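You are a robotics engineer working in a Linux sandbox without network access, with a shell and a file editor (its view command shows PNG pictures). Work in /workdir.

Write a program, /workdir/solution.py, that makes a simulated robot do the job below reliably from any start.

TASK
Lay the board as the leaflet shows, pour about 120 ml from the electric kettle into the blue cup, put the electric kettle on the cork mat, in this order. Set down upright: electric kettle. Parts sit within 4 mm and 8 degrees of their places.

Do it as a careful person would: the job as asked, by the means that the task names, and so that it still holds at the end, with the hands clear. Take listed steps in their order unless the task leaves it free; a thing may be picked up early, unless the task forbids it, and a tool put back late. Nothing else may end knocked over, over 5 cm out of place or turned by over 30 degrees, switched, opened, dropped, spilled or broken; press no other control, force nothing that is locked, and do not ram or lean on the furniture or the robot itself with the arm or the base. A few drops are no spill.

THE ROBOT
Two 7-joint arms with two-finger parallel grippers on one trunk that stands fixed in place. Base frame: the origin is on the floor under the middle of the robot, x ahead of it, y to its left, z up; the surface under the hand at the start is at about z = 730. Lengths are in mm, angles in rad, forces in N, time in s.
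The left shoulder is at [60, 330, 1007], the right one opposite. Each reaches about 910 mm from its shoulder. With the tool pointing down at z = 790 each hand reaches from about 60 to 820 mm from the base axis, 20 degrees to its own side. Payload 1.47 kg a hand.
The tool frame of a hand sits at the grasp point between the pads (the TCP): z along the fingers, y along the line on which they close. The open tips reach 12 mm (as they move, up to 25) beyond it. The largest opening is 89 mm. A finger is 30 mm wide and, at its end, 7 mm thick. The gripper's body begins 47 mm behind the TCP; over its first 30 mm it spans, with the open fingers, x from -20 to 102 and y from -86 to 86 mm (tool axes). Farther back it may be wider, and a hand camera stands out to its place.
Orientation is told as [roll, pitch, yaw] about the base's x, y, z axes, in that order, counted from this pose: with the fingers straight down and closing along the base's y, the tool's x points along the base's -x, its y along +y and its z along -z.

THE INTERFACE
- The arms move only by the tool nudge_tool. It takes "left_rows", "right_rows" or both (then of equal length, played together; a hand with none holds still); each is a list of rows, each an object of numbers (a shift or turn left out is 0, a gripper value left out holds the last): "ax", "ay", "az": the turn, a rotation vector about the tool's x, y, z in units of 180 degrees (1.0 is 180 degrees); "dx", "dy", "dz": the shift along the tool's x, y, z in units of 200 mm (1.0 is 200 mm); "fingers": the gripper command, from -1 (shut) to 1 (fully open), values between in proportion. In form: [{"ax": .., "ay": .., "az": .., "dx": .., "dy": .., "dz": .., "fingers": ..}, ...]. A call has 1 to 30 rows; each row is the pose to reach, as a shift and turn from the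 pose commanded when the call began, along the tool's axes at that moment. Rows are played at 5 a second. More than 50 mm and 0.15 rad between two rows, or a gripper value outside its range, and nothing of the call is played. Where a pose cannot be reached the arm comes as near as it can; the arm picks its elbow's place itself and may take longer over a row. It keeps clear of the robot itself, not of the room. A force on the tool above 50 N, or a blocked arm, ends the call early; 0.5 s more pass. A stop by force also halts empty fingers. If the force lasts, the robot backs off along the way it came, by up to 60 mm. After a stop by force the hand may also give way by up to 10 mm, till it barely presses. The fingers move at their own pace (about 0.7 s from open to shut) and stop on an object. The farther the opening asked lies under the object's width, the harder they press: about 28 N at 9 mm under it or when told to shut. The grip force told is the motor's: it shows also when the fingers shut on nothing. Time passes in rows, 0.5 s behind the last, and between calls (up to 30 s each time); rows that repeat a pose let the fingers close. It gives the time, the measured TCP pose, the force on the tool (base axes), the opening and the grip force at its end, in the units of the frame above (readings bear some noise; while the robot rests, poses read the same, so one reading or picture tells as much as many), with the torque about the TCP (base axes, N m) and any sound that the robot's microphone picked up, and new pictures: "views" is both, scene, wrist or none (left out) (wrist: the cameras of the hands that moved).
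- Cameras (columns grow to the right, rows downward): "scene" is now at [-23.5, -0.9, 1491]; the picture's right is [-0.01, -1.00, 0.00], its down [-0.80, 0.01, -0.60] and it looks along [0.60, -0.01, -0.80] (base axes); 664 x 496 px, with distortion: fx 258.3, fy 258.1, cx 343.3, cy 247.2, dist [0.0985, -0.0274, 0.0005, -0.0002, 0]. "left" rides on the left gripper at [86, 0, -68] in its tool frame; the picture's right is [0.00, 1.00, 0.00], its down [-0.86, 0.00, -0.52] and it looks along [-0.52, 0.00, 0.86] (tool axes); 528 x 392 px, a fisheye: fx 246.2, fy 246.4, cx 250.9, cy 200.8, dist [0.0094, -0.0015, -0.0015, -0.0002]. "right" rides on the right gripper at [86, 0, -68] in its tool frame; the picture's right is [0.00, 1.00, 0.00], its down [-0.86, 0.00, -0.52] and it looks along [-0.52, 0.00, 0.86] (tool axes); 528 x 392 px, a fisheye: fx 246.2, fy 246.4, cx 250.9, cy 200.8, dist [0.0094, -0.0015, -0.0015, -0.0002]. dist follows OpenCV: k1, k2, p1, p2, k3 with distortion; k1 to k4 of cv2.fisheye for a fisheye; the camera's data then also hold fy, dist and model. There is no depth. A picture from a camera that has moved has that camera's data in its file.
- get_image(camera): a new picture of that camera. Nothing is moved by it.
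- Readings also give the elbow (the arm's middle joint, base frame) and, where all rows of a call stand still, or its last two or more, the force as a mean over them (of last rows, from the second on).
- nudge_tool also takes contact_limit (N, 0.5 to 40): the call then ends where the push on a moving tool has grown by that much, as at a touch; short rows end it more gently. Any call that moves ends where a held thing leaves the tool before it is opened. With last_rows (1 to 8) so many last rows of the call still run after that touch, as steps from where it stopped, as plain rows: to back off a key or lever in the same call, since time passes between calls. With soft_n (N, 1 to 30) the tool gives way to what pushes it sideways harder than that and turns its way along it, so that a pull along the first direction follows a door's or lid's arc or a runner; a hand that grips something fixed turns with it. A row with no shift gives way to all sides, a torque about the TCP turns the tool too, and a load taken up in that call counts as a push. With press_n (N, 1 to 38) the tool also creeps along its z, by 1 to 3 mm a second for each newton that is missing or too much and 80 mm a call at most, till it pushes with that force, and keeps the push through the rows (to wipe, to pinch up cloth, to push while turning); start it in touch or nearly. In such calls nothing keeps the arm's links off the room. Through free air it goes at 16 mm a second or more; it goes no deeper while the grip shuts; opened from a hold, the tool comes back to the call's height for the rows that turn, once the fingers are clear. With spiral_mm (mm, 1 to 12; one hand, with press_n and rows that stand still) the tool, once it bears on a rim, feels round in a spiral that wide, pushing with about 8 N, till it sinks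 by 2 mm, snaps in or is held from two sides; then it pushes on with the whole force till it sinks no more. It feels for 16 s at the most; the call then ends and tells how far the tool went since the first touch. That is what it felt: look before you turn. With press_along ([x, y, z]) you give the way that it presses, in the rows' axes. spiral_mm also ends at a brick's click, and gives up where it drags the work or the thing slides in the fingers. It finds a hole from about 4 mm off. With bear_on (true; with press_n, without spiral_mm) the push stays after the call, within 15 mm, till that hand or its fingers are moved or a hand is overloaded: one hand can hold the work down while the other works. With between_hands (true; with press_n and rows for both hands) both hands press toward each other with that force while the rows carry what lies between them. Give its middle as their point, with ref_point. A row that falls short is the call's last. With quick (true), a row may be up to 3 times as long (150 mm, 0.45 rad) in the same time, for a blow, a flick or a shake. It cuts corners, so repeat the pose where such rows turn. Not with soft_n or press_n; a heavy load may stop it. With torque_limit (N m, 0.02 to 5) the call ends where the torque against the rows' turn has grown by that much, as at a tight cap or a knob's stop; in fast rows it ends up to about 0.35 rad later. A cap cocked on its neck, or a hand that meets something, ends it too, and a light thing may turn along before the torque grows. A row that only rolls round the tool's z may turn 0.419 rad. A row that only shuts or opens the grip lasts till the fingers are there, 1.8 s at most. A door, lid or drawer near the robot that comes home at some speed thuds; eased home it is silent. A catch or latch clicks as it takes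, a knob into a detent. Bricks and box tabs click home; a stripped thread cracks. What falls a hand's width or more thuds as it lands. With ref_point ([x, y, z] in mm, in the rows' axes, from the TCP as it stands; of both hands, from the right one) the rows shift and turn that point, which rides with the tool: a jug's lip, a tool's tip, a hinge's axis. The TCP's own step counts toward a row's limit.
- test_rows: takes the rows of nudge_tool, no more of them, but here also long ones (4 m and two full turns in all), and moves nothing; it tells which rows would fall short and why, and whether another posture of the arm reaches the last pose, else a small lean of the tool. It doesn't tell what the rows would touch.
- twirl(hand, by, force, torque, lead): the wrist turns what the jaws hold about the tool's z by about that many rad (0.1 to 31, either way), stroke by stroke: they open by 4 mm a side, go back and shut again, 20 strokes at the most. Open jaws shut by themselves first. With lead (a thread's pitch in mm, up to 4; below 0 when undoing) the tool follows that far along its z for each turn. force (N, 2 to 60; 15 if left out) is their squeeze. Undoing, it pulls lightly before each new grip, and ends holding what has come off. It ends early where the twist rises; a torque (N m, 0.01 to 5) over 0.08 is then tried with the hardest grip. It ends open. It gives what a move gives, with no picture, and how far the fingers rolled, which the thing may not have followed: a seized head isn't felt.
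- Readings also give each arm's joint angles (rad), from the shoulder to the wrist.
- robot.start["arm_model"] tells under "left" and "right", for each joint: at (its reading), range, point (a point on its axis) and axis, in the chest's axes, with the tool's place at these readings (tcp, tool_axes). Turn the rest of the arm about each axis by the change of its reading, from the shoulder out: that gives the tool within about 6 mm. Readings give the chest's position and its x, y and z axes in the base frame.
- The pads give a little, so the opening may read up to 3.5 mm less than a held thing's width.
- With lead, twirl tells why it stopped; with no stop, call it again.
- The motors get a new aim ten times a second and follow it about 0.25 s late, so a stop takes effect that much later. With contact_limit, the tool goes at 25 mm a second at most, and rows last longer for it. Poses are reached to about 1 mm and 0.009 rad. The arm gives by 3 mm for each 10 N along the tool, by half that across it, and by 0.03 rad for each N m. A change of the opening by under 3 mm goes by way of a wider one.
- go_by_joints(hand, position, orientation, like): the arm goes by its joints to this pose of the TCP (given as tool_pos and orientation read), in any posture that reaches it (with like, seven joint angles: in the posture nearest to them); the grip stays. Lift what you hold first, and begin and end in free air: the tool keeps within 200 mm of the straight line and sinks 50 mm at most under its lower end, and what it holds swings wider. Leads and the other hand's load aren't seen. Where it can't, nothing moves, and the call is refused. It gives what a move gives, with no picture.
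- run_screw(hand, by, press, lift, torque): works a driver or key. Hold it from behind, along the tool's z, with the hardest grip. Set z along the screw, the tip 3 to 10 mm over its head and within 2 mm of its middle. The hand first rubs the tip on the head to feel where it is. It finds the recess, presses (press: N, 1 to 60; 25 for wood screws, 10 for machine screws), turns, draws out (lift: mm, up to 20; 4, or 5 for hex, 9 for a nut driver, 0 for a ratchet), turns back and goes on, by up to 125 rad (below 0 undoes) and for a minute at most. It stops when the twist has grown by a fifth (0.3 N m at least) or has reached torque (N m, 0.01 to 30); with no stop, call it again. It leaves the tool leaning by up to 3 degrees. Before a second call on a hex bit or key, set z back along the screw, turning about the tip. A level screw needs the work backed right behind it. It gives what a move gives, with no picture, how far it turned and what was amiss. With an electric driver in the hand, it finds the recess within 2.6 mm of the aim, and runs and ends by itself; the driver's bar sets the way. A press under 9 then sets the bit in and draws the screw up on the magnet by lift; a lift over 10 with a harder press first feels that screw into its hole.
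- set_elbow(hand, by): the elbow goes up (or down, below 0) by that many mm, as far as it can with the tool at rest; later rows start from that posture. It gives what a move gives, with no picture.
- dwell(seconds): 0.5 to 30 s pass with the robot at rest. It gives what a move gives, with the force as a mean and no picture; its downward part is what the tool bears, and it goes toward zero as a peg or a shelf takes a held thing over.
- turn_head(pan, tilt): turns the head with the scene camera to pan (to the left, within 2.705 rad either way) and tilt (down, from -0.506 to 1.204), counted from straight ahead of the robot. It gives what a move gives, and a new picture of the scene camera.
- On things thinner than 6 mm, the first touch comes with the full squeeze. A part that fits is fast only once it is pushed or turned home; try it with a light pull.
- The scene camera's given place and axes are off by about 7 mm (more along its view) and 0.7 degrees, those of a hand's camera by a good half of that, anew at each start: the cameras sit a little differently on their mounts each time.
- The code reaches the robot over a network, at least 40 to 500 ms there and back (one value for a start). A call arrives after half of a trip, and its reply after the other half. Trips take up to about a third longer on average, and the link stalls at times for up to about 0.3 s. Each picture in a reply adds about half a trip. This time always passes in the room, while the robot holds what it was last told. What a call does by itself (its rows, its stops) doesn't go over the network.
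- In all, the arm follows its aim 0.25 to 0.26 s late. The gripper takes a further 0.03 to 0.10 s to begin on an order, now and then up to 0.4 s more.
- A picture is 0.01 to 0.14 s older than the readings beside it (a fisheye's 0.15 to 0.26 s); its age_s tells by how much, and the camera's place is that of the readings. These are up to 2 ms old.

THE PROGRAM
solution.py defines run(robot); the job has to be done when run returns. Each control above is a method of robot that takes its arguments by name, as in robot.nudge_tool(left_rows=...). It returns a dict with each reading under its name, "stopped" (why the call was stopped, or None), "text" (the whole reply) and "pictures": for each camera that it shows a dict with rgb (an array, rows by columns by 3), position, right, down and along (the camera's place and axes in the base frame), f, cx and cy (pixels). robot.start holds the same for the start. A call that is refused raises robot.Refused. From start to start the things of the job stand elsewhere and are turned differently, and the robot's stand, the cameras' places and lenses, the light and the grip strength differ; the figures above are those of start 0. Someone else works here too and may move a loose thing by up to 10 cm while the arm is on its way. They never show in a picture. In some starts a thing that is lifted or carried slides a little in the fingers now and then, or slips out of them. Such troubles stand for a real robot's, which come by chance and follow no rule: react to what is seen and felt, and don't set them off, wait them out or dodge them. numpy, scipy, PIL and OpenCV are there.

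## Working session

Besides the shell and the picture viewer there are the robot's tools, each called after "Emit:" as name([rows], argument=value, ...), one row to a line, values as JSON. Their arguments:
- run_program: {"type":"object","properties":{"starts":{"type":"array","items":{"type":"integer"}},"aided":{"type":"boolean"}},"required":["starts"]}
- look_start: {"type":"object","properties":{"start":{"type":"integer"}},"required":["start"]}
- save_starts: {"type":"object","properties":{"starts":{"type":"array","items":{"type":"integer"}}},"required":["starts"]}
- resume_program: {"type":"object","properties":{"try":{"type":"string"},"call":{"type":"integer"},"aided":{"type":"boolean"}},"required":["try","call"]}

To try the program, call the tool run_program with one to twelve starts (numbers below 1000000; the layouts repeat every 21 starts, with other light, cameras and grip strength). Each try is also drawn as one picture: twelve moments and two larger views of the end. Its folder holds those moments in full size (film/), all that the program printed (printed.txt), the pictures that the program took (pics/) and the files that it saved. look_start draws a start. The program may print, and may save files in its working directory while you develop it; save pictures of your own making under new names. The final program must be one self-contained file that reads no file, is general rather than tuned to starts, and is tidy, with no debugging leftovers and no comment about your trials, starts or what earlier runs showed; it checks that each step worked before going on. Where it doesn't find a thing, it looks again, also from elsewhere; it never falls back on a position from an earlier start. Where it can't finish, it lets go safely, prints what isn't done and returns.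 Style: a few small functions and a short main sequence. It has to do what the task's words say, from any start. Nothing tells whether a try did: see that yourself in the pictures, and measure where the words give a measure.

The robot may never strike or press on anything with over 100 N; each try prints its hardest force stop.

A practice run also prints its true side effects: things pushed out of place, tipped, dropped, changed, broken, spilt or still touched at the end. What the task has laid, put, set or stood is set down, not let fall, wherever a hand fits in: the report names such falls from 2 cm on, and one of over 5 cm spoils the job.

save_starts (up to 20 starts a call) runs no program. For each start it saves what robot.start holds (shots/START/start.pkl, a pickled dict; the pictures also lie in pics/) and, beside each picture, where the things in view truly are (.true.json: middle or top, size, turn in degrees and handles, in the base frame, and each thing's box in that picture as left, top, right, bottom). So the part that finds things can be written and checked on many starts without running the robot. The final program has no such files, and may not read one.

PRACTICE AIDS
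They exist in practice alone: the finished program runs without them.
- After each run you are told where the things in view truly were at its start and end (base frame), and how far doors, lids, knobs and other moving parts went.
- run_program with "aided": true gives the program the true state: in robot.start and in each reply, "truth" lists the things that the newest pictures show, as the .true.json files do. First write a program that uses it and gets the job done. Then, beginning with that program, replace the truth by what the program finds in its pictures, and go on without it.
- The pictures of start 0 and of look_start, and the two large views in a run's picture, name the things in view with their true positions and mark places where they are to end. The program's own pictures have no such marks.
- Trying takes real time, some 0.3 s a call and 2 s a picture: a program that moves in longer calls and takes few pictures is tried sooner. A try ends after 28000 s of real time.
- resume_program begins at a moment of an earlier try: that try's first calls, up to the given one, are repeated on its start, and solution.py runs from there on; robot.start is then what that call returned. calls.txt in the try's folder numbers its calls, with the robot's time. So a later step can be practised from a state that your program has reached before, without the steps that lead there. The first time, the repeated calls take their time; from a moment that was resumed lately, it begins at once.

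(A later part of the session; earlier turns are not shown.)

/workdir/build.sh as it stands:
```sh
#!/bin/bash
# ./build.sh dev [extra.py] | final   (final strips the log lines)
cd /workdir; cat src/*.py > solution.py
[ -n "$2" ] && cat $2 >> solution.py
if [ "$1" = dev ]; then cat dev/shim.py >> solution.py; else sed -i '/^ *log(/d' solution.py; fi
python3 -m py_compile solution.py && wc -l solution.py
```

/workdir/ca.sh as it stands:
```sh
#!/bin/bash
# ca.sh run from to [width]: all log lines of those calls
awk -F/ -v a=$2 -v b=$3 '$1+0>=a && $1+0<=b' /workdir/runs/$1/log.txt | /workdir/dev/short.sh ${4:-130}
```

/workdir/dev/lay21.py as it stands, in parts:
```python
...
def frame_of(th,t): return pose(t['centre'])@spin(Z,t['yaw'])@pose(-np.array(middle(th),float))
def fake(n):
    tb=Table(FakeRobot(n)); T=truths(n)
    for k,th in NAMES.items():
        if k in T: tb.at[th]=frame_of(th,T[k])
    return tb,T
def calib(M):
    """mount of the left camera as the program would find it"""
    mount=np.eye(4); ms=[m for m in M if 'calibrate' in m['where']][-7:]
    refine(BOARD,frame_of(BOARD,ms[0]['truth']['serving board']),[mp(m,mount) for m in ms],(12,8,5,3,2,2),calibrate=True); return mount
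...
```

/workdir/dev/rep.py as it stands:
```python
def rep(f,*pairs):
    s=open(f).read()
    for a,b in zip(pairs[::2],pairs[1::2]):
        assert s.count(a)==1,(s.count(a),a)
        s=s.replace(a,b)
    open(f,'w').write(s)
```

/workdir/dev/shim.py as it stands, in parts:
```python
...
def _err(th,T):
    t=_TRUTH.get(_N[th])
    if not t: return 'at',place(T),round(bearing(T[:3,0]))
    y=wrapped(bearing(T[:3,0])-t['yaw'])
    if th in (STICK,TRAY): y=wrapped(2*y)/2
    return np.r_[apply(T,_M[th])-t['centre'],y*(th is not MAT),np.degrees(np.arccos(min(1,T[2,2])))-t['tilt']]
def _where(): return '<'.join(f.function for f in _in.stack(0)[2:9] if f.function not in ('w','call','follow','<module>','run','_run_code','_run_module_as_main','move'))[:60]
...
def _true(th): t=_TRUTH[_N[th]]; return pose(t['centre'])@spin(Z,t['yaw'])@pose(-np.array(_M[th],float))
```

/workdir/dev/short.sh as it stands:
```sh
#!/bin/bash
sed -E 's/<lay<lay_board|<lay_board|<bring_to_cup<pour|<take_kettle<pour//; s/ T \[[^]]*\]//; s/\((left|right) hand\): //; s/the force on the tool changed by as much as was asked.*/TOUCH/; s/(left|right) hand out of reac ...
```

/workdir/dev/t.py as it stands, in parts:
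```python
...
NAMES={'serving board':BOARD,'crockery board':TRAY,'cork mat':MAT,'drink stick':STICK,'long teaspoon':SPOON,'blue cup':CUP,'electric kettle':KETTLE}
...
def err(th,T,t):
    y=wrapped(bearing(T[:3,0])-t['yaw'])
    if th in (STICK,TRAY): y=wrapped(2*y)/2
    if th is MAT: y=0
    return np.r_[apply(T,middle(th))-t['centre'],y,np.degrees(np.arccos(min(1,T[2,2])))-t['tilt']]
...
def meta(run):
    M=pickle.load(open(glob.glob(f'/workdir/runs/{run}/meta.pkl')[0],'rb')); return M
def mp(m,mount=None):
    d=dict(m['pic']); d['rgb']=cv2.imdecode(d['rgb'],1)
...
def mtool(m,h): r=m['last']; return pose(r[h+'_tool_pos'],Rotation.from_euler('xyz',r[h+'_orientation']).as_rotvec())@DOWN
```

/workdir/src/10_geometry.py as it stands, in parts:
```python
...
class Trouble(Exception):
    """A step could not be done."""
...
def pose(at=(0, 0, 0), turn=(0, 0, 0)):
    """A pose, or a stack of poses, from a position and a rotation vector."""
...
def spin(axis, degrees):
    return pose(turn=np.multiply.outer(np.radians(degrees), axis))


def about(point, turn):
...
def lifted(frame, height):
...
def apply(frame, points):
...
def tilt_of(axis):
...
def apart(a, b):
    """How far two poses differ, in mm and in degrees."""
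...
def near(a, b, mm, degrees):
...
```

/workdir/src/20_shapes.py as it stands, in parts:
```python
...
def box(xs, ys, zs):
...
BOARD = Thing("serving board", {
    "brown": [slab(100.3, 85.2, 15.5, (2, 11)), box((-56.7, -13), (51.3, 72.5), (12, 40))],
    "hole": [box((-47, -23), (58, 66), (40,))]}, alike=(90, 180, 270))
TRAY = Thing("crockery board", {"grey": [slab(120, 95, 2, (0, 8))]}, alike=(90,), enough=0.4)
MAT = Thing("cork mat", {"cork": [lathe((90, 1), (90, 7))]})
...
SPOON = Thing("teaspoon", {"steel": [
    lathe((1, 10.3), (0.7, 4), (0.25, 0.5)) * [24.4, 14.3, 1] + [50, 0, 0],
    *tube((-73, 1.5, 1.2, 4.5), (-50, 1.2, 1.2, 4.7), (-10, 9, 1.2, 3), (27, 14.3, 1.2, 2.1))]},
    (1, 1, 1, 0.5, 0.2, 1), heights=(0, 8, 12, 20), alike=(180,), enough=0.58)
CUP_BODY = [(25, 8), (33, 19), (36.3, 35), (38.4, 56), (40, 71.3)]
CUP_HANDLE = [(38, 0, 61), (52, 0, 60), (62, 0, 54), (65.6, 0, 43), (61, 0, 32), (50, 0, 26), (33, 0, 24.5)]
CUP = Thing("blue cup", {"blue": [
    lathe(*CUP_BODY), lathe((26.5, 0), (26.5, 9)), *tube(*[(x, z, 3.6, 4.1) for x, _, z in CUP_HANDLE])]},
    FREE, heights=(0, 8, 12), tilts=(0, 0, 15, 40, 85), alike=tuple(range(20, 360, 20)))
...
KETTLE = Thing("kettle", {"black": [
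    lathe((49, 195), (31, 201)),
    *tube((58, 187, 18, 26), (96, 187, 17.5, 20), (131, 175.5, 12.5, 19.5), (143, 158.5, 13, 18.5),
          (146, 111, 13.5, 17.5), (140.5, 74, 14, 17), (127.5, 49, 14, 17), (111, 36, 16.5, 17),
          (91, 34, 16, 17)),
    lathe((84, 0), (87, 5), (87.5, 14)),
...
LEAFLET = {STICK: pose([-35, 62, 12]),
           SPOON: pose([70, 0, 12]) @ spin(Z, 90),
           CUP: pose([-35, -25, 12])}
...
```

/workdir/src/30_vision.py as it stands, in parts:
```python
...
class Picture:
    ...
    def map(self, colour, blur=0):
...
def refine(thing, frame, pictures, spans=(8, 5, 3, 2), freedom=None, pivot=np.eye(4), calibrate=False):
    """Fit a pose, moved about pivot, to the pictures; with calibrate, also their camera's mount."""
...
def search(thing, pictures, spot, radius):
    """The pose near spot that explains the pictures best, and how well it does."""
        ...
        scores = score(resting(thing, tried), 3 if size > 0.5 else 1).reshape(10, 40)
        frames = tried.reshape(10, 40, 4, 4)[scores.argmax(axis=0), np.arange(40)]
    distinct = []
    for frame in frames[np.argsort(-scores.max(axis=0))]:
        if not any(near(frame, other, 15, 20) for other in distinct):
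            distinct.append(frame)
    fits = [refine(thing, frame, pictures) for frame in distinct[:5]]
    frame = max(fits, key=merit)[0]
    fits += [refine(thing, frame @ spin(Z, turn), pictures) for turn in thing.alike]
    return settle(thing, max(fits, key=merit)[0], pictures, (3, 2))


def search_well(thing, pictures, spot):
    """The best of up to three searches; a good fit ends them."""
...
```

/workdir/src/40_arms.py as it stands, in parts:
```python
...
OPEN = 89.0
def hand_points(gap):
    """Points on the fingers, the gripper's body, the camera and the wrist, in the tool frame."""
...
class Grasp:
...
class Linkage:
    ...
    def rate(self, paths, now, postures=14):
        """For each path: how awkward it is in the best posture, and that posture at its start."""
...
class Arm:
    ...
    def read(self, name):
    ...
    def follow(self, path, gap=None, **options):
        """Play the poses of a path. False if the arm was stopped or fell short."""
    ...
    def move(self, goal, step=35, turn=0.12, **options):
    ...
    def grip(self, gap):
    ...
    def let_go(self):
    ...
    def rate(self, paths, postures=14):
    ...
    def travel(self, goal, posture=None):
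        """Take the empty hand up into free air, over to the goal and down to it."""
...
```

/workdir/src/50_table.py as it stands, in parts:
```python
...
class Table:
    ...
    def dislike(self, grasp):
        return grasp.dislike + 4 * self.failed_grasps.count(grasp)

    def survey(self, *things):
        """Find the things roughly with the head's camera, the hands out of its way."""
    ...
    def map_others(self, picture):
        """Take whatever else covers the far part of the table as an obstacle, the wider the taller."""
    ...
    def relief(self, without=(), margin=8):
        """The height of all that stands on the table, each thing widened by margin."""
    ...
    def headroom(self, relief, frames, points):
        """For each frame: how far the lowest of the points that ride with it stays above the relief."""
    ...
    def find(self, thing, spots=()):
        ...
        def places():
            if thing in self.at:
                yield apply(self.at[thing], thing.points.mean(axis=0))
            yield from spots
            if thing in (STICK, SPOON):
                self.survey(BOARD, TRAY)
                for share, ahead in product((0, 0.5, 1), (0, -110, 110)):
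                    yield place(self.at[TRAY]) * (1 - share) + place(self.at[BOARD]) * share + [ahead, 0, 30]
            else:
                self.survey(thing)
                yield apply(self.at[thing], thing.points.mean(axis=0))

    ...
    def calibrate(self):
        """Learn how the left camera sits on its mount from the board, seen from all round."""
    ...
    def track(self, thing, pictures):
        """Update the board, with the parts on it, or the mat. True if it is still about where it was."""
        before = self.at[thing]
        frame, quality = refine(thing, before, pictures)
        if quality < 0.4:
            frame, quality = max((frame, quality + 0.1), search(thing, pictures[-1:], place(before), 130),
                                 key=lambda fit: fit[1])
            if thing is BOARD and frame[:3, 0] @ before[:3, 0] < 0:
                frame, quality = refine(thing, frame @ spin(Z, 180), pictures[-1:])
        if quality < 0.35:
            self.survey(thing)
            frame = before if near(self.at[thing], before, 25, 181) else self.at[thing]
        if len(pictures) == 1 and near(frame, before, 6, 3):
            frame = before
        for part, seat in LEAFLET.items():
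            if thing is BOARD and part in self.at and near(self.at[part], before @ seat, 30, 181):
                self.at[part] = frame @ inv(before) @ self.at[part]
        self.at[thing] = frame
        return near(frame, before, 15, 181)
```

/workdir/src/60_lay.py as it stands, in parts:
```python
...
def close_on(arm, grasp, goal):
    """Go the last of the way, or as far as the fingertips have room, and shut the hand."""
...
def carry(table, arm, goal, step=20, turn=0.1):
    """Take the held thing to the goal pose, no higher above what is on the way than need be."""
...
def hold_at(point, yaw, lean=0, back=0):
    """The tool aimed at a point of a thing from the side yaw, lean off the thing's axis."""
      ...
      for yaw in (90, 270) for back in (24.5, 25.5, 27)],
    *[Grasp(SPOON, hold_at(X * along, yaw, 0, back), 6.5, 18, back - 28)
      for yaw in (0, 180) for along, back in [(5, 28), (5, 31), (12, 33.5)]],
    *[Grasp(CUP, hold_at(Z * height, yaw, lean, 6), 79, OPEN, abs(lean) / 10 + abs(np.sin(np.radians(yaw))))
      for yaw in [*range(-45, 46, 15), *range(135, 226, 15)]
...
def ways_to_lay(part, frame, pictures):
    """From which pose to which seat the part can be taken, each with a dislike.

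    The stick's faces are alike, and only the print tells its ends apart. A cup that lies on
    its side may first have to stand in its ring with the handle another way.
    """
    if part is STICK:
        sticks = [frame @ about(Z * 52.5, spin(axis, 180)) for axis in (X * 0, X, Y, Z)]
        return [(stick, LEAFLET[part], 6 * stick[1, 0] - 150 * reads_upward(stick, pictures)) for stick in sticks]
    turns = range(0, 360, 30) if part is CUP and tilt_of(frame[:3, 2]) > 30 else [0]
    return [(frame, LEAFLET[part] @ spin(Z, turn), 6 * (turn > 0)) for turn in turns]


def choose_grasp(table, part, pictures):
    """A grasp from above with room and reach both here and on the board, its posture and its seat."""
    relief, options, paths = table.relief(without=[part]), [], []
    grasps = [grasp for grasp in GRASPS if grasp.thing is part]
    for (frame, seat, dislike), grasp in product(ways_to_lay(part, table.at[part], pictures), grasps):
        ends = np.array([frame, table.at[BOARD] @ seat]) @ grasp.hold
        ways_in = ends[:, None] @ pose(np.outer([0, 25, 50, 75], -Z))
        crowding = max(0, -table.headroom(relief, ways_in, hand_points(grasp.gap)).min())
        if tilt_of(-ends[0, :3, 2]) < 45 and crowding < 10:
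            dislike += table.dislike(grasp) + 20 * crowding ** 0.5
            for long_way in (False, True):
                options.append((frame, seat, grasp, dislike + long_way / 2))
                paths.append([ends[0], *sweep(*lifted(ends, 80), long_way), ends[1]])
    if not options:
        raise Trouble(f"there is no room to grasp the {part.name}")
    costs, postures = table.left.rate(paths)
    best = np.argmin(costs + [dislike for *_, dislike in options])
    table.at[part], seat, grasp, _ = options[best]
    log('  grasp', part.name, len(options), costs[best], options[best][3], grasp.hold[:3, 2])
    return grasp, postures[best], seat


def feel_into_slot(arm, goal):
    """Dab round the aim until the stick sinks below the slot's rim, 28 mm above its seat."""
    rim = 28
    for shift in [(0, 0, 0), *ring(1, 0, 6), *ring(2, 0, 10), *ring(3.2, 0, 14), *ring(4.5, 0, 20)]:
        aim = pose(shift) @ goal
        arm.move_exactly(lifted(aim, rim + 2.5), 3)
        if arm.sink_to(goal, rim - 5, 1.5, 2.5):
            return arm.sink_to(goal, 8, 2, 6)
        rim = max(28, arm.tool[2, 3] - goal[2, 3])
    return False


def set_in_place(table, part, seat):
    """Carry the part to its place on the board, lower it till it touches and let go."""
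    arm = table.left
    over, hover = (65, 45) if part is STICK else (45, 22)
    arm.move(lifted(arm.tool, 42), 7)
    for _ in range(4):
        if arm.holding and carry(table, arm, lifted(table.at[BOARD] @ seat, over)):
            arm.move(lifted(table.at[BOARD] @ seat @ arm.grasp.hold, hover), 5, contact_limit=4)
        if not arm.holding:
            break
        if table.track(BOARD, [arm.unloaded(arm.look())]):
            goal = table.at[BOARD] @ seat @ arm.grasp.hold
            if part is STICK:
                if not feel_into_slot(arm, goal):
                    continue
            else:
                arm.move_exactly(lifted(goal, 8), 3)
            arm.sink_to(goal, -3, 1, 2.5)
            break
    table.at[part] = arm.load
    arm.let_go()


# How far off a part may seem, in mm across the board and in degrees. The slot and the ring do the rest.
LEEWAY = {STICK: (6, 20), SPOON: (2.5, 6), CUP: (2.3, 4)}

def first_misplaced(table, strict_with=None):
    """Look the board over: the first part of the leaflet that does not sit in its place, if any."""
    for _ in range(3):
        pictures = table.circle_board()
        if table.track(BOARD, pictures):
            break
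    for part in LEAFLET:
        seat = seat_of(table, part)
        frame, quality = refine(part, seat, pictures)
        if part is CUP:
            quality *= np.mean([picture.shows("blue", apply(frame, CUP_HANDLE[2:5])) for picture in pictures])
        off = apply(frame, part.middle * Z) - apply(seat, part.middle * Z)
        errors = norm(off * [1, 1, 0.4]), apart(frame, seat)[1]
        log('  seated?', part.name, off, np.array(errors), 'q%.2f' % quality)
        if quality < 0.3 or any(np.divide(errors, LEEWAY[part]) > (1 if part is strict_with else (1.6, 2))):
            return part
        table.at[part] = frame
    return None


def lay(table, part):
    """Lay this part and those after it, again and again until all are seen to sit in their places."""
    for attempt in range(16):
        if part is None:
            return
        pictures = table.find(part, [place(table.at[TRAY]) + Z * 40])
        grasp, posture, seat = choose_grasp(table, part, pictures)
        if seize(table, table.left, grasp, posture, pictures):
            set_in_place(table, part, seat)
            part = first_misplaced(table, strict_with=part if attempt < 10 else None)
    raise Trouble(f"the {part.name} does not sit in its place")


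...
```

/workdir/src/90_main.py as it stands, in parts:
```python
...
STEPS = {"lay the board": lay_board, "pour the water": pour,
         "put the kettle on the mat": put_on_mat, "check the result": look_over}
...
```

View /tmp/a.png

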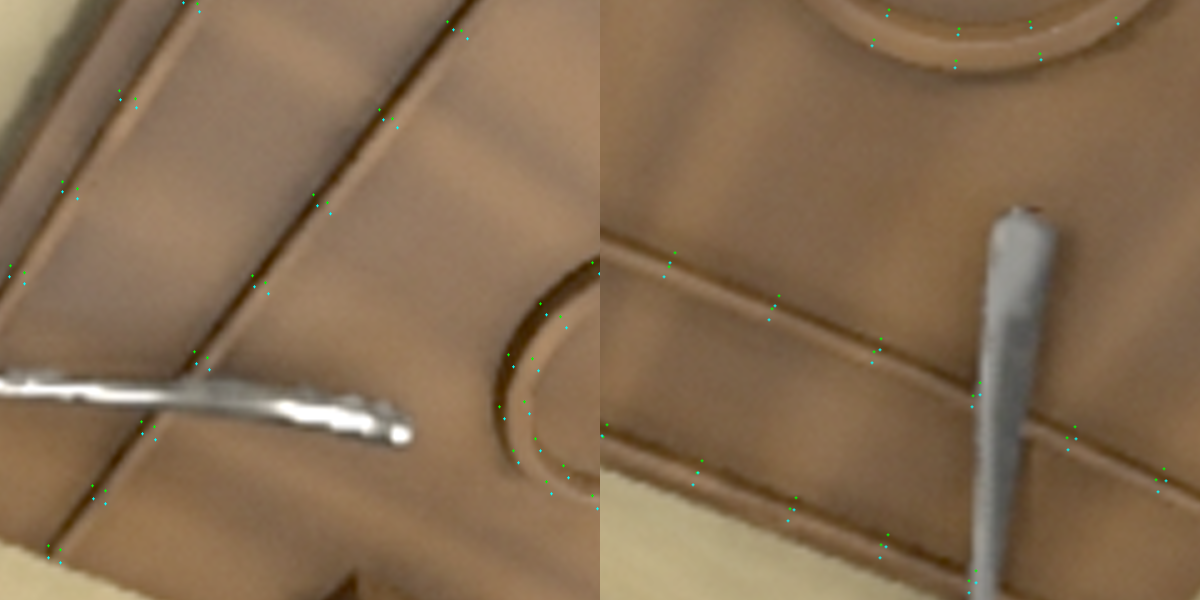

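```bash
cd /workdir && cp -r src /tmp/src_027 && cat > /tmp/e.py <<'EOF'
exec(open('dev/rep.py').read())
rep('src/20_shapes.py','''CUP_BODY = [''','''OVERTURNED = about(Z * 7.5, spin(X, 180))
CUP_BODY = [''')
rep('src/30_vision.py','''    fits += [refine(thing, frame @ spin(Z, turn), pictures) for turn in thing.alike]
''','''    fits += [refine(thing, frame @ spin(Z, turn), pictures) for turn in thing.alike]
    if thing is SPOON:
        fits.append(refine(thing, max(fits, key=merit)[0] @ OVERTURNED, pictures))
''')
rep('src/60_lay.py','''    *[Grasp(SPOON, hold_at(X * along, yaw, 0, back), 6.5, 18, back - 28)
      for yaw in (0, 180) for along, back in [(5, 28), (5, 31), (12, 33.5)]],
''','''    *[Grasp(SPOON, hold_at(X * along, yaw, 0, back), width, width + 11.5, dislike) for yaw in (0, 180)
      for along, back, width, dislike in [(5, 28, 6.5, 0), (5, 30.5, 6.5, 14), (12, 33.5, 6.5, 30), (50, 28, 28, 8),
                                          (50, 30.5, 28, 20), (-25, 24, 8, 16), (-55, 23, 9, 0)]],
    *[Grasp(SPOON, OVERTURNED @ hold_at(X * along, 0, 0, back), 9, 22, back - 30)
      for along in (-55, -30) for back in (30, 33)],
''','''    The stick's faces are alike, and only the print tells its ends apart. A cup that lies on
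    its side may first have to stand in its ring with the handle another way.
''','''    The stick's faces are alike, and only the print tells its ends apart. The spoon may be taken
    a little rolled. A cup on its side may first have to stand in its ring with the handle another way.
''','''    turns = range(0, 360, 30) if part is CUP and tilt_of(frame[:3, 2]) > 30 else [0]
''','''    if part is SPOON:
        seat = LEAFLET[part] if frame[2, 2] > 0 else LEAFLET[part] @ OVERTURNED
        return [(frame @ about(Z * 9, spin(X, roll)), seat, abs(roll) / 2) for roll in (-20, -8, 0, 8, 20)]
    turns = range(0, 360, 30) if tilt_of(frame[:3, 2]) > 30 else [0]
''','''def choose_grasp(table, part, pictures):
''','''def lack_of_room(table, relief, ends, gap):
    """How deep the hand would reach into other things at either end, or its fingertips into the board's rims."""
    ways_in = ends[:, None] @ pose(np.outer([0, 25, 50, 75], -Z))
    fingertips = box(range(-15, 16, 5), np.linspace(-gap / 2 - 8, gap / 2 + 8, 9), (24.5,))
    x, y, z = apply(inv(table.at[BOARD]) @ ends[0], fingertips).T
    on_rim = (abs(abs(x - 70) - 20) < 3.5) & (abs(y) < 82) | (abs(np.hypot(x + 35, y + 25) - 31.5) < 5)
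    return max(0, -table.headroom(relief, ways_in, hand_points(gap)).min(), *16.5 - z[on_rim])


def choose_grasp(table, part, pictures):
''','''    relief, options, paths = table.relief(without=[part]), [], []
''','''    relief, options, paths = np.maximum(table.relief([part, BOARD]), table.relief([part], 0)), [], []
''','''        ways_in = ends[:, None] @ pose(np.outer([0, 25, 50, 75], -Z))
        crowding = max(0, -table.headroom(relief, ways_in, hand_points(grasp.gap)).min())
''','''        crowding = lack_of_room(table, relief, ends, grasp.gap)
''','options[best][3], grasp.hold[:3, 2])','options[best][3], grasp.hold[:3, 2], grasp.hold[:3, 3])','''def feel_into_slot(arm, goal):
''','''BY_BOWL = Grasp(SPOON, hold_at([50, 0, 8], 0, 90, 12), 28, 55)
BY_NECK = Grasp(SPOON, hold_at(X * -5, 0, 0, 24), 7, 28)


def turn_over(table):
    """Turn the spoon over in the air: the right hand rolls it by its bowl, and the left takes it anew."""
    left, right = table.left, table.right
    left.move(lifted(left.tool, 42), 7)
    carry(table, left, pose([400, 60, 960]) @ spin(Z, -110) @ OVERTURNED)
    roll = left.load @ BY_BOWL.hold @ spin(Z, np.linspace(0, 180, 25))
    right.travel(roll[0] @ pose(-Z * 100), right.rate([roll[::6]])[1][0])
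    right.move(roll[0] @ pose(-Z * 50), 10, gap=BY_BOWL.gap)
    taken = close_on(right, BY_BOWL, roll[0])
    if taken:
        left.let_go()
        right.follow(roll[1:])
        left.move(right.load @ BY_NECK.hold @ pose(-Z * 30), 10, gap=BY_NECK.gap)
        if not close_on(left, BY_NECK, right.load @ BY_NECK.hold) and right.holding:
            raise Trouble("the teaspoon cannot be turned over")
    right.let_go()
    right.travel(right.aside)
    return taken


def feel_into_slot(arm, goal):
''','if quality < 0.3 or any(','if quality < 0.43 or any(','''            set_in_place(table, part, seat)
''','''            if seat[2, 2] < 0 and turn_over(table):
                seat = LEAFLET[part]
            set_in_place(table, part, seat)
''','range(16)','range(20)','attempt < 10','attempt < 14')
rep('src/50_table.py','''        return grasp.dislike + 4 * self.failed_grasps.count(grasp)
''','''        """A grasp is liked less each time that it, or another at the same spot, has failed."""
        return grasp.dislike + sum(12 * near(failed.hold, grasp.hold, 4, 181) + 4 * (failed is grasp)
                                   for failed in self.failed_grasps)
''')
EOF
python3 /tmp/e.py; cat > /tmp/v.py <<'EOF'
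exec(open('dev/lay21.py').read())
log=lambda *a: print('   ',*a)
for run,i in (('028_start117',41),('028_start118',41),('028_start122',41),('028_start122',46),('028_start125',45),('028_start125',54),('026_start104',29),('026_start104',20),('024_start69',50)):
    M=meta(run); mount=calib(M); tb,_=fake(int(run.split('start')[1])%21); T=M[i]['truth']
    for k,th in NAMES.items():
        if k in T: tb.at[th]=frame_of(th,T[k])
    ps=[mp(M[j],mount) for j in range(i-2,i+1)]; t=T['long teaspoon']
    f,q=search_well(SPOON,ps,np.array(t['centre'])); print(run,i,round(q,2),err(SPOON,f,t),'other side %.2f'%refine(SPOON,f@OVERTURNED,ps)[1])
    tb.at[SPOON]=f; choose_grasp(tb,SPOON,ps)
for y,z,h in product((0,60),(960,1020),(-90,-110,-130)):
    s=pose([400,y,z])@spin(Z,h)@OVERTURNED
    print(y,z,h,[tb.right.rate([(s@BY_BOWL.hold@spin(Z,np.linspace(0,d,5)))])[0] for d in (180,-180)],tb.left.rate([[s@OVERTURNED@BY_NECK.hold]])[0])
EOF
python3 /tmp/v.py | cut -c1-140
```

```text
028_start117 41 0.72 [-0.07  0.57 -0.16 -0.97  5.34] other side 0.54
      grasp teaspoon 100 2.315384617847445 16.64346245524394 [-0.  0. -1.] [-55.  -0.  23.]
028_start118 41 0.83 [ 0.94 -1.13 -0.12  0.65  0.47] other side 0.67
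      grasp teaspoon 102 2.5758243743763467 23.14034157840689 [-0.  0. -1.] [50.  -0.  30.5]
028_start122 41 0.73 [ 0.28  0.16  0.2  -0.37  4.  ] other side 0.60
      grasp teaspoon 24 0.2778840698435509 13.0 [0. 0. 1.] [-30.  -0. -18.]
028_start122 46 0.82 [ 0.13  0.1   0.35 -0.28 -4.66] other side 0.56
      grasp teaspoon 28 0.24504878682561357 13.0 [0. 0. 1.] [-30.  -0. -18.]
028_start125 45 0.82 [ 0.61  0.33  0.11 -0.12 -0.52] other side 0.67
      grasp teaspoon 128 0.23138921621584535 12.643462455243942 [-0.  0. -1.] [-55.  -0.  23.]
028_start125 54 0.66 [ 0.09 -1.09  0.2  -0.09   nan] other side 0.57
      grasp teaspoon 20 0.29837230681250876 34.46984606229963 [0. 0. 1.] [-30.  -0. -18.]
026_start104 29 0.84 [ 0.73  0.29 -0.16  0.46 -0.07] other side 0.73
      grasp teaspoon 132 0.166179299641191 16.64346245524394 [-0.  0. -1.] [-55.  -0.  23.]
026_start104 20 0.81 [-0.39 -0.02  0.3   0.44  0.  ] other side 0.71
      grasp teaspoon 140 0.16849981282518703 0.0 [-0.  0. -1.] [ 5. -0. 28.]
024_start69 50 0.73 [-0.35 -0.47  0.3   0.25  0.  ] other side 0.46
      grasp teaspoon 56 0.3498335546554904 20.0 [-0.  0. -1.] [50.  -0.  30.5]
0 960 -90 [array([77.24]), array([1.68])] [0.25]
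0 960 -110 [array([46.2]), array([13.35])] [0.24]
0 960 -130 [array([39.63]), array([37.22])] [0.22]
0 1020 -90 [array([103.52]), array([1.25])] [0.24]
0 1020 -110 [array([27.08]), array([10.36])] [0.21]
0 1020 -130 [array([25.97]), array([25.11])] [0.21]
60 960 -90 [array([72.76]), array([1.34])] [0.22]
60 960 -110 [array([12.23]), array([10.44])] [0.21]
60 960 -130 [array([34.]), array([37.98])] [0.19]
60 1020 -90 [array([95.06]), array([0.94])] [0.22]
60 1020 -110 [array([11.59]), array([6.51])] [0.18]
60 1020 -130 [array([21.64]), array([26.84])] [0.17]<string>:15: RuntimeWarning: invalid value encountered in arccos
```

```bash
cd /workdir && cat > /tmp/e.py <<'EOF'
exec(open('dev/rep.py').read())
rep('src/60_lay.py','pose([400, 60, 960]) @ spin(Z, -110)','pose([400, 60, 980]) @ spin(Z, -90)','np.linspace(0, 180, 25)','np.linspace(0, -180, 25)','(-55, 23, 9, 0)]','(-55, 23, 9, 6)]')
EOF
python3 /tmp/e.py; cat > dev/resume_lay.py <<'EOF'


def _lay(table):
    table.left.grip(OPEN)
    table.map_others(table.survey(BOARD, TRAY, CUP, MAT, KETTLE)); table.calibrate(); lay(table, first_misplaced(table))
for _k in list(STEPS): STEPS[_k]=lambda t:None
STEPS["lay the board"]=_lay
def put_on_mat(t): pass
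EOF
cat > /tmp/v.py <<'EOF'
exec(open('dev/lay21.py').read())
from multiprocessing import Pool
import re
def one(f):
    run=f.split('/')[1]; m=re.search(r'search teaspoon pic (\d+)',open(f).read())
    if not m: return None
    i=int(m[1]); M=meta(run); mount=calib(M); ps=[mp(M[j],mount) for j in range(i-2,i+1)]
    fr,q=refine(SPOON,frame_of(SPOON,M[i]['truth']['long teaspoon']),ps)
    return round(q-refine(SPOON,fr@OVERTURNED,ps)[1],2),run
with Pool(3) as p: R=sorted(r for r in p.map(one,glob.glob('runs/02[1-7]_*/log.txt')) if r)
print(len(R),[(float(a),b) for a,b in R[:8]],R[len(R)//2])
EOF
OMP_NUM_THREADS=1 python3 /tmp/v.py
```

```text
63 [(0.07, '023_start57'), (0.09, '024_start73'), (0.1, '021_start43'), (0.1, '021_start46'), (0.1, '023_start30'), (0.1, '023_start56'), (0.1, '024_start80'), (0.1, '025_start92')] (np.float64(0.13), '021_start45')
```

```bash
cd /workdir && sed -i 's/np.arccos(min(1,T\[2,2\]))/np.arccos(np.clip(T[2,2],-1,1))/' dev/shim.py dev/t.py; ./build.sh dev dev/resume_lay.py
```

```text
1467 solution.py
```

Emit:
resume_program(try="028_start122", call=168, aided=true)

```text
start 122: the program ran to its end; ended at 397 s after 60 calls; force stops 0; side effects: none; picture: runs/029_start122/film.png
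truly, at the start (base frame, mm): serving board middle [399.0, -24.0, 750.0], turned 30.0 degrees; drink stick middle [368.0, 290.0, 790.0], turned -86.0 degrees; long teaspoon middle [424.0, 209.0, 757.0], turned 4.0 degrees; blue cup middle [427.0, 422.0, 773.0], turned -35.0 degrees; electric kettle middle [794.0, -455.0, 831.0], turned 13.0 degrees; cork mat middle [510.0, -318.0, 734.0], turned 23.0 degrees; crockery board middle [418.0, 294.0, 748.0], turned -86.0 degrees
truly, at the end (base frame, mm): serving board middle [399.0, -24.0, 750.0], turned 30.0 degrees; drink stick middle [338.0, 13.0, 794.0], turned -150.0 degrees; long teaspoon middle [506.0, 41.0, 738.0], turned 102.0 degrees; blue cup middle [427.0, 422.0, 773.0], turned -35.0 degrees; electric kettle middle [794.0, -455.0, 831.0], turned 13.0 degrees; cork mat middle [510.0, -318.0, 734.0], turned 23.0 degrees
Stopped, as cannot make out the serving board. Not done: lay the board, pour the water, put the kettle on the mat, check the result.
```

Emit:
resume_program(try="026_start104", call=98, aided=true)

```text
start 104: the program ran to its end; ended at 605 s after 172 calls; force stops 0; side effects: none; picture: runs/030_start104/film.png
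truly, at the start (base frame, mm): serving board middle [475.0, 102.0, 750.0], turned 16.0 degrees; drink stick middle [469.0, 383.0, 790.0], turned -82.0 degrees; long teaspoon middle [531.0, 306.0, 757.0], turned 8.0 degrees; blue cup middle [519.0, 476.0, 774.0], turned 7.0 degrees; electric kettle middle [714.0, -260.0, 831.0], turned 70.0 degrees; cork mat middle [446.0, -206.0, 734.0], turned 18.0 degrees; crockery board middle [518.0, 390.0, 748.0], turned -82.0 degrees
truly, at the end (base frame, mm): serving board middle [476.0, 102.0, 750.0], turned 16.0 degrees; drink stick middle [425.0, 152.0, 794.0], turned 16.0 degrees; long teaspoon middle [543.0, 122.0, 749.0], turned 106.0 degrees; blue cup middle [463.0, 76.0, 778.0], turned 20.0 degrees; electric kettle middle [714.0, -260.0, 831.0], turned 70.0 degrees; cork mat middle [446.0, -206.0, 734.0], turned 18.0 degrees
truly, parts that move: kettle switch turns from 0 (shut) to 14 (open) degrees: -0 at the start, -0 to -0 on the way, -0 at the end; kettle lid turns from 0 (shut) to 82 (open) degrees: -0 at the start, -0 to -0 on the way, -0 at the end
```

Emit:
resume_program(try="028_start118", call=169, aided=true)

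```text
start 118: the program ran to its end; ended at 1735 s after 835 calls; force stops 0; side effects: none; picture: runs/031_start118/film.png
truly, at the start (base frame, mm): serving board middle [367.0, 74.0, 750.0], turned 146.0 degrees; drink stick middle [330.0, 371.0, 790.0], turned -94.0 degrees; long teaspoon middle [374.0, 283.0, 757.0], turned -4.0 degrees; blue cup middle [484.0, 438.0, 774.0], turned -22.0 degrees; electric kettle middle [746.0, -236.0, 831.0], turned -96.0 degrees; cork mat middle [424.0, -289.0, 734.0], turned -11.0 degrees; crockery board middle [380.0, 368.0, 748.0], turned -94.0 degrees
truly, at the end (base frame, mm): serving board middle [369.0, 74.0, 750.0], turned 146.0 degrees; drink stick middle [374.0, 144.0, 794.0], turned 146.0 degrees; long teaspoon middle [428.0, 34.0, 750.0], turned 53.0 degrees; blue cup middle [484.0, 438.0, 774.0], turned -22.0 degrees; electric kettle middle [746.0, -236.0, 831.0], turned -96.0 degrees; cork mat middle [424.0, -289.0, 734.0], turned -11.0 degrees; crockery board middle [380.0, 368.0, 748.0], turned -94.0 degrees
truly, parts that move: kettle lid turns from 0 (shut) to 82 (open) degrees: -0 at the start, -0 to -0 on the way, -0 at the end; kettle switch turns from 0 (shut) to 14 (open) degrees: 0 at the start, 0 to 0 on the way, 0 at the end
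Stopped, as the teaspoon does not sit in its place. Not done: lay the board, pour the water, put the kettle on the mat, check the result.
```

```bash
cd /workdir; grep -E 'serving board' runs/029_start122/log.txt | dev/short.sh 110 | head -12; grep -E 'serving board' runs/031_start118/log.txt | dev/short.sh 110 | head -6; grep -E 'seated\? tea|grasp tea|inhand tea|left the tool|grip<close' runs/031_start118/log.txt | dev/short.sh 130 | head -16;  grep -E 'seated|grasp |inhand|left the tool|grip<close|FINAL' runs/030_start104/log.txt | dev/short.sh 130 | head -30
```

```text
4/294 search serving board pic 0 q 0.87 [-9.5 -8.2 0. 180. 0.] survey<_lay
13/316 search serving board pic 4 q 0.40 [2.6 -0.4 0. -0.7 0.] calibrate<_lay
21/330 search serving board pic 7 q 0.45 [-6.7 -0.6 0. 179.5 0.] calibrate<_lay
21/330 refine serving board pic 7 q 0.66 [0.3 0.3 0. 179.7 0.] calibrate<_lay
31/347 search serving board pic 11 q 0.39 [3.2 -0.2 0. -0.7 0.] calibrate<_lay
39/360 search serving board pic 14 q 0.43 [-5.3 -0.6 0. 179.5 0.] calibrate<_lay
39/360 refine serving board pic 14 q 0.66 [0.4 0.3 0. 179.6 0.] calibrate<_lay
49/377 search serving board pic 18 q 0.39 [19.1 -8.4 0. -90.8 0.] calibrate<_lay
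57/390 search serving board pic 21 q 0.41 [-4.4 -0.6 0. 179.4 0.] calibrate<_lay
57/390 refine serving board pic 21 q 0.66 [0.2 0.3 0. 179.6 0.] calibrate<_lay
4/291 search serving board pic 0 q 0.83 [-16.9 -4.4 0. -0.5 0.] survey<_lay
13/313 search serving board pic 4 q 0.70 [-0.2 4.2 0. -179.9 0.] calibrate<_lay
21/325 search serving board pic 7 q 0.70 [-1.1 -4.2 0. 0.4 0.] calibrate<_lay
21/325 refine serving board pic 7 q 0.71 [1. -0.3 0. 0.1 0.] calibrate<_lay
31/342 refine serving board pic 11 q 0.73 [1.2 -0.4 0. 0.1 0.] track<first_misplaced<_lay
42/368 search serving board pic 15 q 0.84 [-16.6 -4.3 0. -180. 0.] survey<places<find<lay<_lay
31/342 seated? teaspoon [6.8 3.9 3.9] [8. 7.2] q0.06
57/397 grasp teaspoon 42 2.7131881812835754 20.0 [-0. 0. -1.] [50. -0. 30.5]
69/416 . nu l [308.4 110.8 774.8] F [-0.1 -0.6 -0.4] g 28.3 23.2 grip<close_on<seize<lay<_lay
72/429 ! nu l [435.7 71.9 798.2] F [-0.3 0.3 -0.9] g 0.0 19.1 set_in_place<lay<_lay row 19 the held thing left the tool; the comma
116/504 . nu l [362.5 3.3 832.5] F [0.4 0. 0.4] g 7.3 22.3 grip<close_on<seize<lay<_lay
137/542 seated? teaspoon [-8.7 10.7 -2.8] [13.8 13.1] q0.40
145/556 grasp teaspoon 132 0.06349938639739483 14.0 [-0. 0. -1.] [5. -0. 30.5]
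156/574 . nu l [406.6 29.8 773.] F [0. 0.3 0.7] g 6.6 22.6 grip<close_on<seize<lay<_lay
160/579 inhand teaspoon [-0.2 -0.1 0.2 -0.7 -3.9]
176/608 seated? teaspoon [2.3 2. 0.7] [3. 18.2] q0.84
184/623 grasp teaspoon 112 0.05387320703422425 10.0 [-0. 0. -1.] [5. -0. 28.]
197/642 . nu l [435.1 37.9 770.8] F [-2.7 1.2 8.] g 6.9 22.1 grip<close_on<seize<lay<_lay
201/648 inhand teaspoon [-0. 0.4 0.8 0.9 -1.5]
218/677 seated? teaspoon [2. 0.6 1.4] [2.1 21.2] q0.86
226/692 grasp teaspoon 96 0.09671338665926257 24.0 [0. 0. -1.] [5. 0. 30.5]
238/712 . nu l [436.9 34.4 770.4] F [0. 0.7 -1.2] g 6.5 21.9 grip<close_on<seize<lay<_lay
31/278 seated? drink stick [-0.4 -0.7 0.4] [0.8 0.4] q0.72
31/278 seated? teaspoon [-1.1 2.6 -0.3] [2.8 7.1] q0.06
96/443 grasp teaspoon 72 0.021898139948371143 18.643462455242144 [-0. 0. -1.] [-55. -0. 23.]
106/461 . nu l [501.6 124.4 772.] F [0.1 0.7 -0.1] g 10.1 28.1 grip<close_on<seize<lay<_lay
110/469 inhand teaspoon [0.8 -0.6 0.7 0.1 -0.6]
113/474 inhand teaspoon [-0.1 -0.3 4.9 0.1 -3.8]
129/509 seated? drink stick [-0.4 -0.3 -0.4] [0.5 0.5] q0.73
129/509 seated? teaspoon [0.4 0.4 0.1] [0.5 2.] q0.85
129/509 seated? blue cup [-3. -10.5 -0.9] [10.9 14.5] q0.00
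137/528 grasp blue cup 66 0.16567964753754522 0.49999999999999994 [-0. 0. -1.] [0. -0. 66.]
148/552 . nu l [503.8 474.2 804.4] F [0.1 0.1 1.1] g 78.6 27.2 grip<close_on<seize<lay<_lay
153/566 inhand blue cup [0.9 -2.2 1.6 -3.3 -2.7]
169/598 seated? drink stick [-0.4 -0.3 -0.1] [0.4 0.7] q0.72
169/598 seated? teaspoon [0.5 0.6 0.6] [0.8 2.7] q0.86
169/598 seated? blue cup [-0.7 2.1 0.] [2.2 3.6] q0.76
172/605 =FINAL [0.3 -0. 0.5 0. 0.] [0.3 -0.7 0.3 0. 0.] [0.7 -3.5 0. -4. 0.] kettle [255.5 -88.3 -0.5] 0
```

```bash
cd /workdir && cat > /tmp/e.py <<'EOF'
exec(open('dev/rep.py').read())
rep('src/50_table.py','''                self.survey(BOARD, TRAY)
''','''                self.survey(TRAY)
''','''            if thing is BOARD and frame[:3, 0] @ before[:3, 0] < 0:
                frame, quality = refine(thing, frame @ spin(Z, 180), pictures[-1:])
        if quality < 0.35:
            self.survey(thing)
            frame = before if near(self.at[thing], before, 25, 181) else self.at[thing]
''','''        if quality < 0.35:
            self.survey(thing)
            frame = before if near(self.at[thing], before, 25, 181) else self.at[thing]
        if frame[:3, 0] @ before[:3, 0] < 0:
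            frame = frame @ spin(Z, 180)  # with its slot hidden, the board looks the same from both ends
''')
rep('src/60_lay.py','''        off = apply(frame, part.middle * Z) - apply(seat, part.middle * Z)
        errors = norm(off * [1, 1, 0.4]), apart(frame, seat)[1]
        log('  seated?', part.name, off, ''','''        marks = [part.middle * Z, (part.points.min(axis=0) + part.points.max(axis=0)) / 2]
        off = apply(frame, marks) - apply(seat, marks)
        errors = norm(off * [1, 1, 0.4], axis=1).max(), apart(frame, seat)[1]
        log('  seated?', part.name, off[1], ''','CUP: (2.3, 4)','CUP: (2.8, 5)')
rep('dev/resume_lay.py','''    table.map_others(table.survey(BOARD, TRAY, CUP, MAT, KETTLE)); table.calibrate(); lay''','''    global search
    s=search
    search=lambda th,*a: (_true(BOARD),1) if th is BOARD else s(th,*a)
    table.map_others(table.survey(BOARD, TRAY, CUP, MAT, KETTLE)); table.calibrate(); search=s; table.at[SPOON]=_true(SPOON); lay''')
s=open('dev/resume_lay.py').read()+'''_cg=choose_grasp; _n=[0]
def choose_grasp(t,p,*a):
    _cnt[0]+=1
    if p is CUP or _cnt[0]>5: raise Trouble("test over")
    return _cg(t,p,*a)
_cnt=[0]
'''
open('dev/resume_lay.py','w').write(s)
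EOF
python3 /tmp/e.py; ./build.sh dev dev/resume_lay.py
```

```text
1477 solution.py
```

Emit:
resume_program(try="028_start122", call=168, aided=true)

```text
start 122: the program ran to its end; ended at 643 s after 194 calls; force stops 0; side effects: none; picture: runs/032_start122/film.png
truly, at the start (base frame, mm): serving board middle [399.0, -24.0, 750.0], turned 30.0 degrees; drink stick middle [368.0, 290.0, 790.0], turned -86.0 degrees; long teaspoon middle [424.0, 209.0, 757.0], turned 4.0 degrees; blue cup middle [427.0, 422.0, 773.0], turned -35.0 degrees; electric kettle middle [794.0, -455.0, 831.0], turned 13.0 degrees; cork mat middle [510.0, -318.0, 734.0], turned 23.0 degrees; crockery board middle [418.0, 294.0, 748.0], turned -86.0 degrees
truly, at the end (base frame, mm): serving board middle [401.0, -24.0, 750.0], turned 30.0 degrees; drink stick middle [339.0, 13.0, 794.0], turned -150.0 degrees; long teaspoon middle [458.0, 11.0, 749.0], turned 120.0 degrees; blue cup middle [427.0, 422.0, 773.0], turned -35.0 degrees; electric kettle middle [794.0, -455.0, 831.0], turned 13.0 degrees; cork mat middle [510.0, -318.0, 734.0], turned 23.0 degrees
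Stopped, as test over. Not done: lay the board, pour the water, put the kettle on the mat, check the result.
```

```bash
cd /workdir; grep -E 'seated\? t|grasp |inhand|left the tool|grip<close|FINAL|turn_over|CRASH' runs/032_start122/log.txt | dev/short.sh 130 | head -50
```

```text
31/345 seated? teaspoon [1.8 -6.1 8.2] [7.1 2.7] q0.03
39/360 grasp teaspoon 10 0.0686826769073337 59.86338918364686 [0. 0. 1.] [-55. -0. -18.]
60/397 grasp teaspoon 14 0.06903504008280581 59.07108430708709 [0. 0. 1.] [-30. -0. -18.]
72/417 . nu l [509.3 12.4 770.] F [0.6 -0.2 1.3] g 0.1 22.4 grip<close_on<seize<lay<_lay
83/435 grasp teaspoon 18 0.09349038835133111 57.50479304849435 [0. 0. 1.] [-30. -0. -18.]
96/457 . nu l [514.1 14.7 768.3] F [-0.2 0.2 0.2] g 0.0 22.5 grip<close_on<seize<lay<_lay
107/475 grasp teaspoon 10 0.06707241786850497 77.309518948453 [0. 0. 1.] [-55. -0. -18.]
128/512 grasp teaspoon 16 0.08459327366726294 65.25390294801358 [0. 0. 1.] [-30. -0. -18.]
141/532 . nu l [514.5 13.1 762.7] F [0.2 -0.1 -0.6] g 8.9 27.8 grip<close_on<seize<lay<_lay
142/534 . nu l [514.7 14. 804.9] F [-0.5 0.8 0.6] g 8.9 28.1 turn_over<lay<_lay
143/541 . nu l [413.8 79.8 987.3] F [0.3 -0.8 -0.2] g 8.9 27.7 carry<turn_over<lay<_lay
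144/542 . nu l [399.3 89.7 1013.8] F [-1.4 -0.8 0.8] g 8.9 27.4 carry<turn_over<lay<_lay
145/545 . go r [399.5 -102. 1030.1] F [-1.4 0.1 0.2] g 88.8 0.1 travel<turn_over<lay<_lay
146/546 . nu r [399.3 -103.1 987.8] F [-0.2 -0.2 -0.4] g 88.8 0.1 travel<turn_over<lay<_lay
147/548 . nu r [400.1 -52.8 989.] F [-0.1 -0.7 0.] g 54.4 0.1 turn_over<lay<_lay
148/551 . nu r [399.7 -4.9 988.2] F [-0.6 -0.8 -0.6] g 54.4 0.1 close_on<turn_over<lay<_lay
149/552 . nu r [399.7 -2.4 988.] F [-0.2 0.4 0.3] g 54.4 0.0 move_exactly<close_on<turn_over<lay<_lay
150/554 . nu r [399.5 -2.3 988.] F [-0.6 -0.1 0.] g 28.5 27.7 grip<close_on<turn_over<lay<_lay
151/555 . nu l [399.8 90. 1013.2] F [-0.2 -0.1 0.1] g 22.6 0.0 grip<let_go<turn_over<lay<_lay
152/558 . nu l [398.9 90.2 1088.6] F [0.1 0.2 -0.4] g 22.6 0.0 let_go<turn_over<lay<_lay
153/562 . nu r [399.5 -2.1 988.4] F [0.5 0.5 0.3] g 28.5 27.8 turn_over<lay<_lay
154/564 . nu r [399.1 -2.9 988.4] F [-0.8 -0.8 0.4] g 28.5 28.0 turn_over<lay<_lay
155/566 . nu l [399.4 64.1 1034.] F [0.3 0.4 -0.6] g 27.7 0.0 turn_over<lay<_lay
156/568 . nu l [399. 64.3 1006.9] F [0.7 0.3 0.2] g 27.7 0.0 close_on<turn_over<lay<_lay
157/568 . nu l [399.3 64.1 1003.7] F [-0.8 0.7 -0.2] g 27.7 0.1 move_exactly<close_on<turn_over<lay<_lay
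158/570 . nu l [399.1 64.1 1003.6] F [-0.3 0.4 -0.6] g 7.8 28.0 grip<close_on<turn_over<lay<_lay
159/572 . nu r [399.2 -3. 988.4] F [1.3 -0.2 -0.1] g 55.2 0.0 grip<let_go<turn_over<lay<_lay
160/574 . nu r [399. -77.9 988.7] F [-0.3 0.2 -0.3] g 55.2 0.1 let_go<turn_over<lay<_lay
161/576 . nu r [398.9 -77.8 1030.1] F [-0.2 -0.2 0.2] g 55.2 0.1 travel<turn_over<lay<_lay
162/582 . go r [330.5 -480. 1149.5] F [-0.5 0. -0.4] g 55.2 0.0 travel<turn_over<lay<_lay
167/592 inhand teaspoon [0.7 -0.8 2.3 -0.4 -3.9]
183/621 seated? teaspoon [-2.9 0. -0.3] [2.9 14.6] q0.87
194/643 =FINAL [0.7 -0.8 0.5 0. 0.] [3.6 -0. 0.3 0. -13.] [-30.8 -477.7 5. 65. -15.] kettle [248.4 -145.2 -0.5] 0
```

```bash
cd /workdir; cat > /tmp/v.py <<'EOF'
exec(open('dev/lay21.py').read())
import re
run='031_start118'; M=meta(run)
for l in open(f'runs/{run}/log.txt'):
    if 'grasp tea' in l:
        c=int(l.split('/')[0]); m=[m for m in M if m['call']>c][0]; T=mtool(m,'left'); t=m['truth']['long teaspoon']
        print(c,t['centre'],t['yaw'],t['tilt'],'tool roll %.0f pitch %.0f'%tuple(np.degrees(np.arcsin(T[2,[1,0]]))),l.split('] ')[-1].strip(),round(float(l.split()[5])))
EOF
python3 /tmp/v.py; ./ca.sh 032_start122 39 52 130 | grep -v travel | head -14;  ./ca.sh 032_start122 67 72 130 | head
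```

```text
57 [305.0, 158.0, 744.0] -89.0 6 tool roll 2 pitch 6 [50.  -0.  30.5] 20
145 [404.0, 26.0, 749.0] 66.0 4 tool roll -0 pitch 0 [ 5.  -0.  30.5] 14
184 [428.0, 36.0, 749.0] 53.0 18 tool roll 4 pitch -1 [ 5. -0. 28.] 10
226 [428.0, 35.0, 750.0] 54.0 21 tool roll -1 pitch 0 [ 5.   0.  30.5] 24
265 [428.0, 35.0, 749.0] 53.0 17 tool roll 3 pitch -1 [ 5. -0. 28.] 19
305 [428.0, 35.0, 750.0] 54.0 19 tool roll 1 pitch -1 [ 5. -0. 28.] 14
341 [423.0, 27.0, 749.0] 50.0 17 tool roll 4 pitch -1 [ 5.  -0.  30.5] 24
381 [427.0, 34.0, 750.0] 54.0 23 tool roll -0 pitch -0 [ 5. -0. 28.] 19
421 [428.0, 34.0, 750.0] 54.0 22 tool roll 0 pitch -1 [ 5.  -0.  30.5] 24
454 [425.0, 31.0, 749.0] 50.0 17 tool roll 3 pitch -1 [ 5.  -0.  30.5] 24
492 [429.0, 33.0, 749.0] 54.0 17 tool roll 4 pitch -1 [ 5. -0. 28.] 10
530 [429.0, 35.0, 749.0] 53.0 17 tool roll 5 pitch -1 [ 5. -0. 28.] 10
571 [428.0, 34.0, 749.0] 53.0 17 tool roll 4 pitch -1 [ 5.  -0.  30.5] 24
609 [428.0, 34.0, 750.0] 53.0 20 tool roll 2 pitch -1 [ 5. -0. 28.] 10
647 [429.0, 34.0, 749.0] 53.0 17 tool roll 4 pitch -1 [ 5. -0. 28.] 10
687 [428.0, 33.0, 750.0] 53.0 21 tool roll -0 pitch -1 [ 5.  -0.  30.5] 24
725 [428.0, 33.0, 750.0] 54.0 22 tool roll 1 pitch 1 [ 5.   0.  30.5] 24
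764 [428.0, 34.0, 750.0] 53.0 20 tool roll 2 pitch 0 [ 5.  -0.  30.5] 24
802 [428.0, 34.0, 750.0] 53.0 22 tool roll 0 pitch -0 [ 5.  -0.  30.5] 24
39/360 search teaspoon pic 14 q 0.47 [2.6 -19. -3.1 175.1 -174.3] search_well<look_closely<find<lay<_lay
39/360 search teaspoon pic 14 q 0.83 [-1. 0.2 -0.7 0.5 -4.8] search_well<look_closely<find<lay<_lay
39/360 grasp teaspoon 10 0.0686826769073337 59.86338918364686 [0. 0. 1.] [-55. -0. -18.]
43/371 . nu l [515. -8.3 843.4] F [0.7 0.2 0.] g 36.9 0.1 seize<lay<_lay
44/371 refine teaspoon pic 15 q 0.77 [-1.2 6.1 -7.6 -0.2 2.6] seize<lay<_lay
45/374 . nu l [517.2 -10.8 795.9] F [0.2 -1.5 -0.2] g 36.9 0.2 seize<lay<_lay
46/374 refine teaspoon pic 16 q 0.80 [-1.3 3.8 -4.5 0.5 -3.1] seize<lay<_lay
46/374 settle teaspoon pic 16 q 0.80 [-0.8 0.3 -0.6 0.6 -4.5] seize<lay<_lay
47/376 . nu l [508.4 -11.8 788.8] F [0. 0.9 -0.4] g 21.6 0.0 seize<lay<_lay
48/378 ! nu l [512.5 -12.4 775.2] F [0. 0.2 0.9] g 21.6 0.1 close_on<seize<lay<_lay row 5 TOUCH
49/379 . nu l [511.7 -11.8 776.3] F [0. 0.4 1.1] g 21.6 0.1 close_on<seize<lay<_lay
50/380 . nu l [511.7 -11.9 776.2] F [-0.7 0.5 -0.4] g 21.6 0.1 grip<let_go<seize<lay<_lay
51/383 . nu l [500.8 -11.6 850.6] F [-0.7 -0.4 -0.9] g 21.6 0.0 let_go<seize<lay<_lay
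67/409 refine teaspoon pic 21 q 0.72 [-0.2 3.9 -3.5 0.1 1.3] seize<lay<_lay
67/409 settle teaspoon pic 21 q 0.74 [-0.4 0.2 0.4 0.5 -3.4] seize<lay<_lay
68/411 . nu l [505.8 12.1 789.1] F [0.1 0.2 0.2] g 22.1 0.1 seize<lay<_lay
69/413 . nu l [509.2 12. 768.8] F [0.1 0.2 1.1] g 22.1 0.1 close_on<seize<lay<_lay
70/414 ! nu l [509. 12.3 768.8] F [0. 0. 0.4] g 22.1 0.1 move_exactly<close_on<seize<lay<_lay row 1 TOUCH
71/415 . nu l [509.3 12.4 770.] F [0.4 0.2 -0.6] g 22.1 0.0 close_on<seize<lay<_lay
72/417 . nu l [509.3 12.4 770.] F [0.6 -0.2 1.3] g 0.1 22.4 grip<close_on<seize<lay<_lay
```

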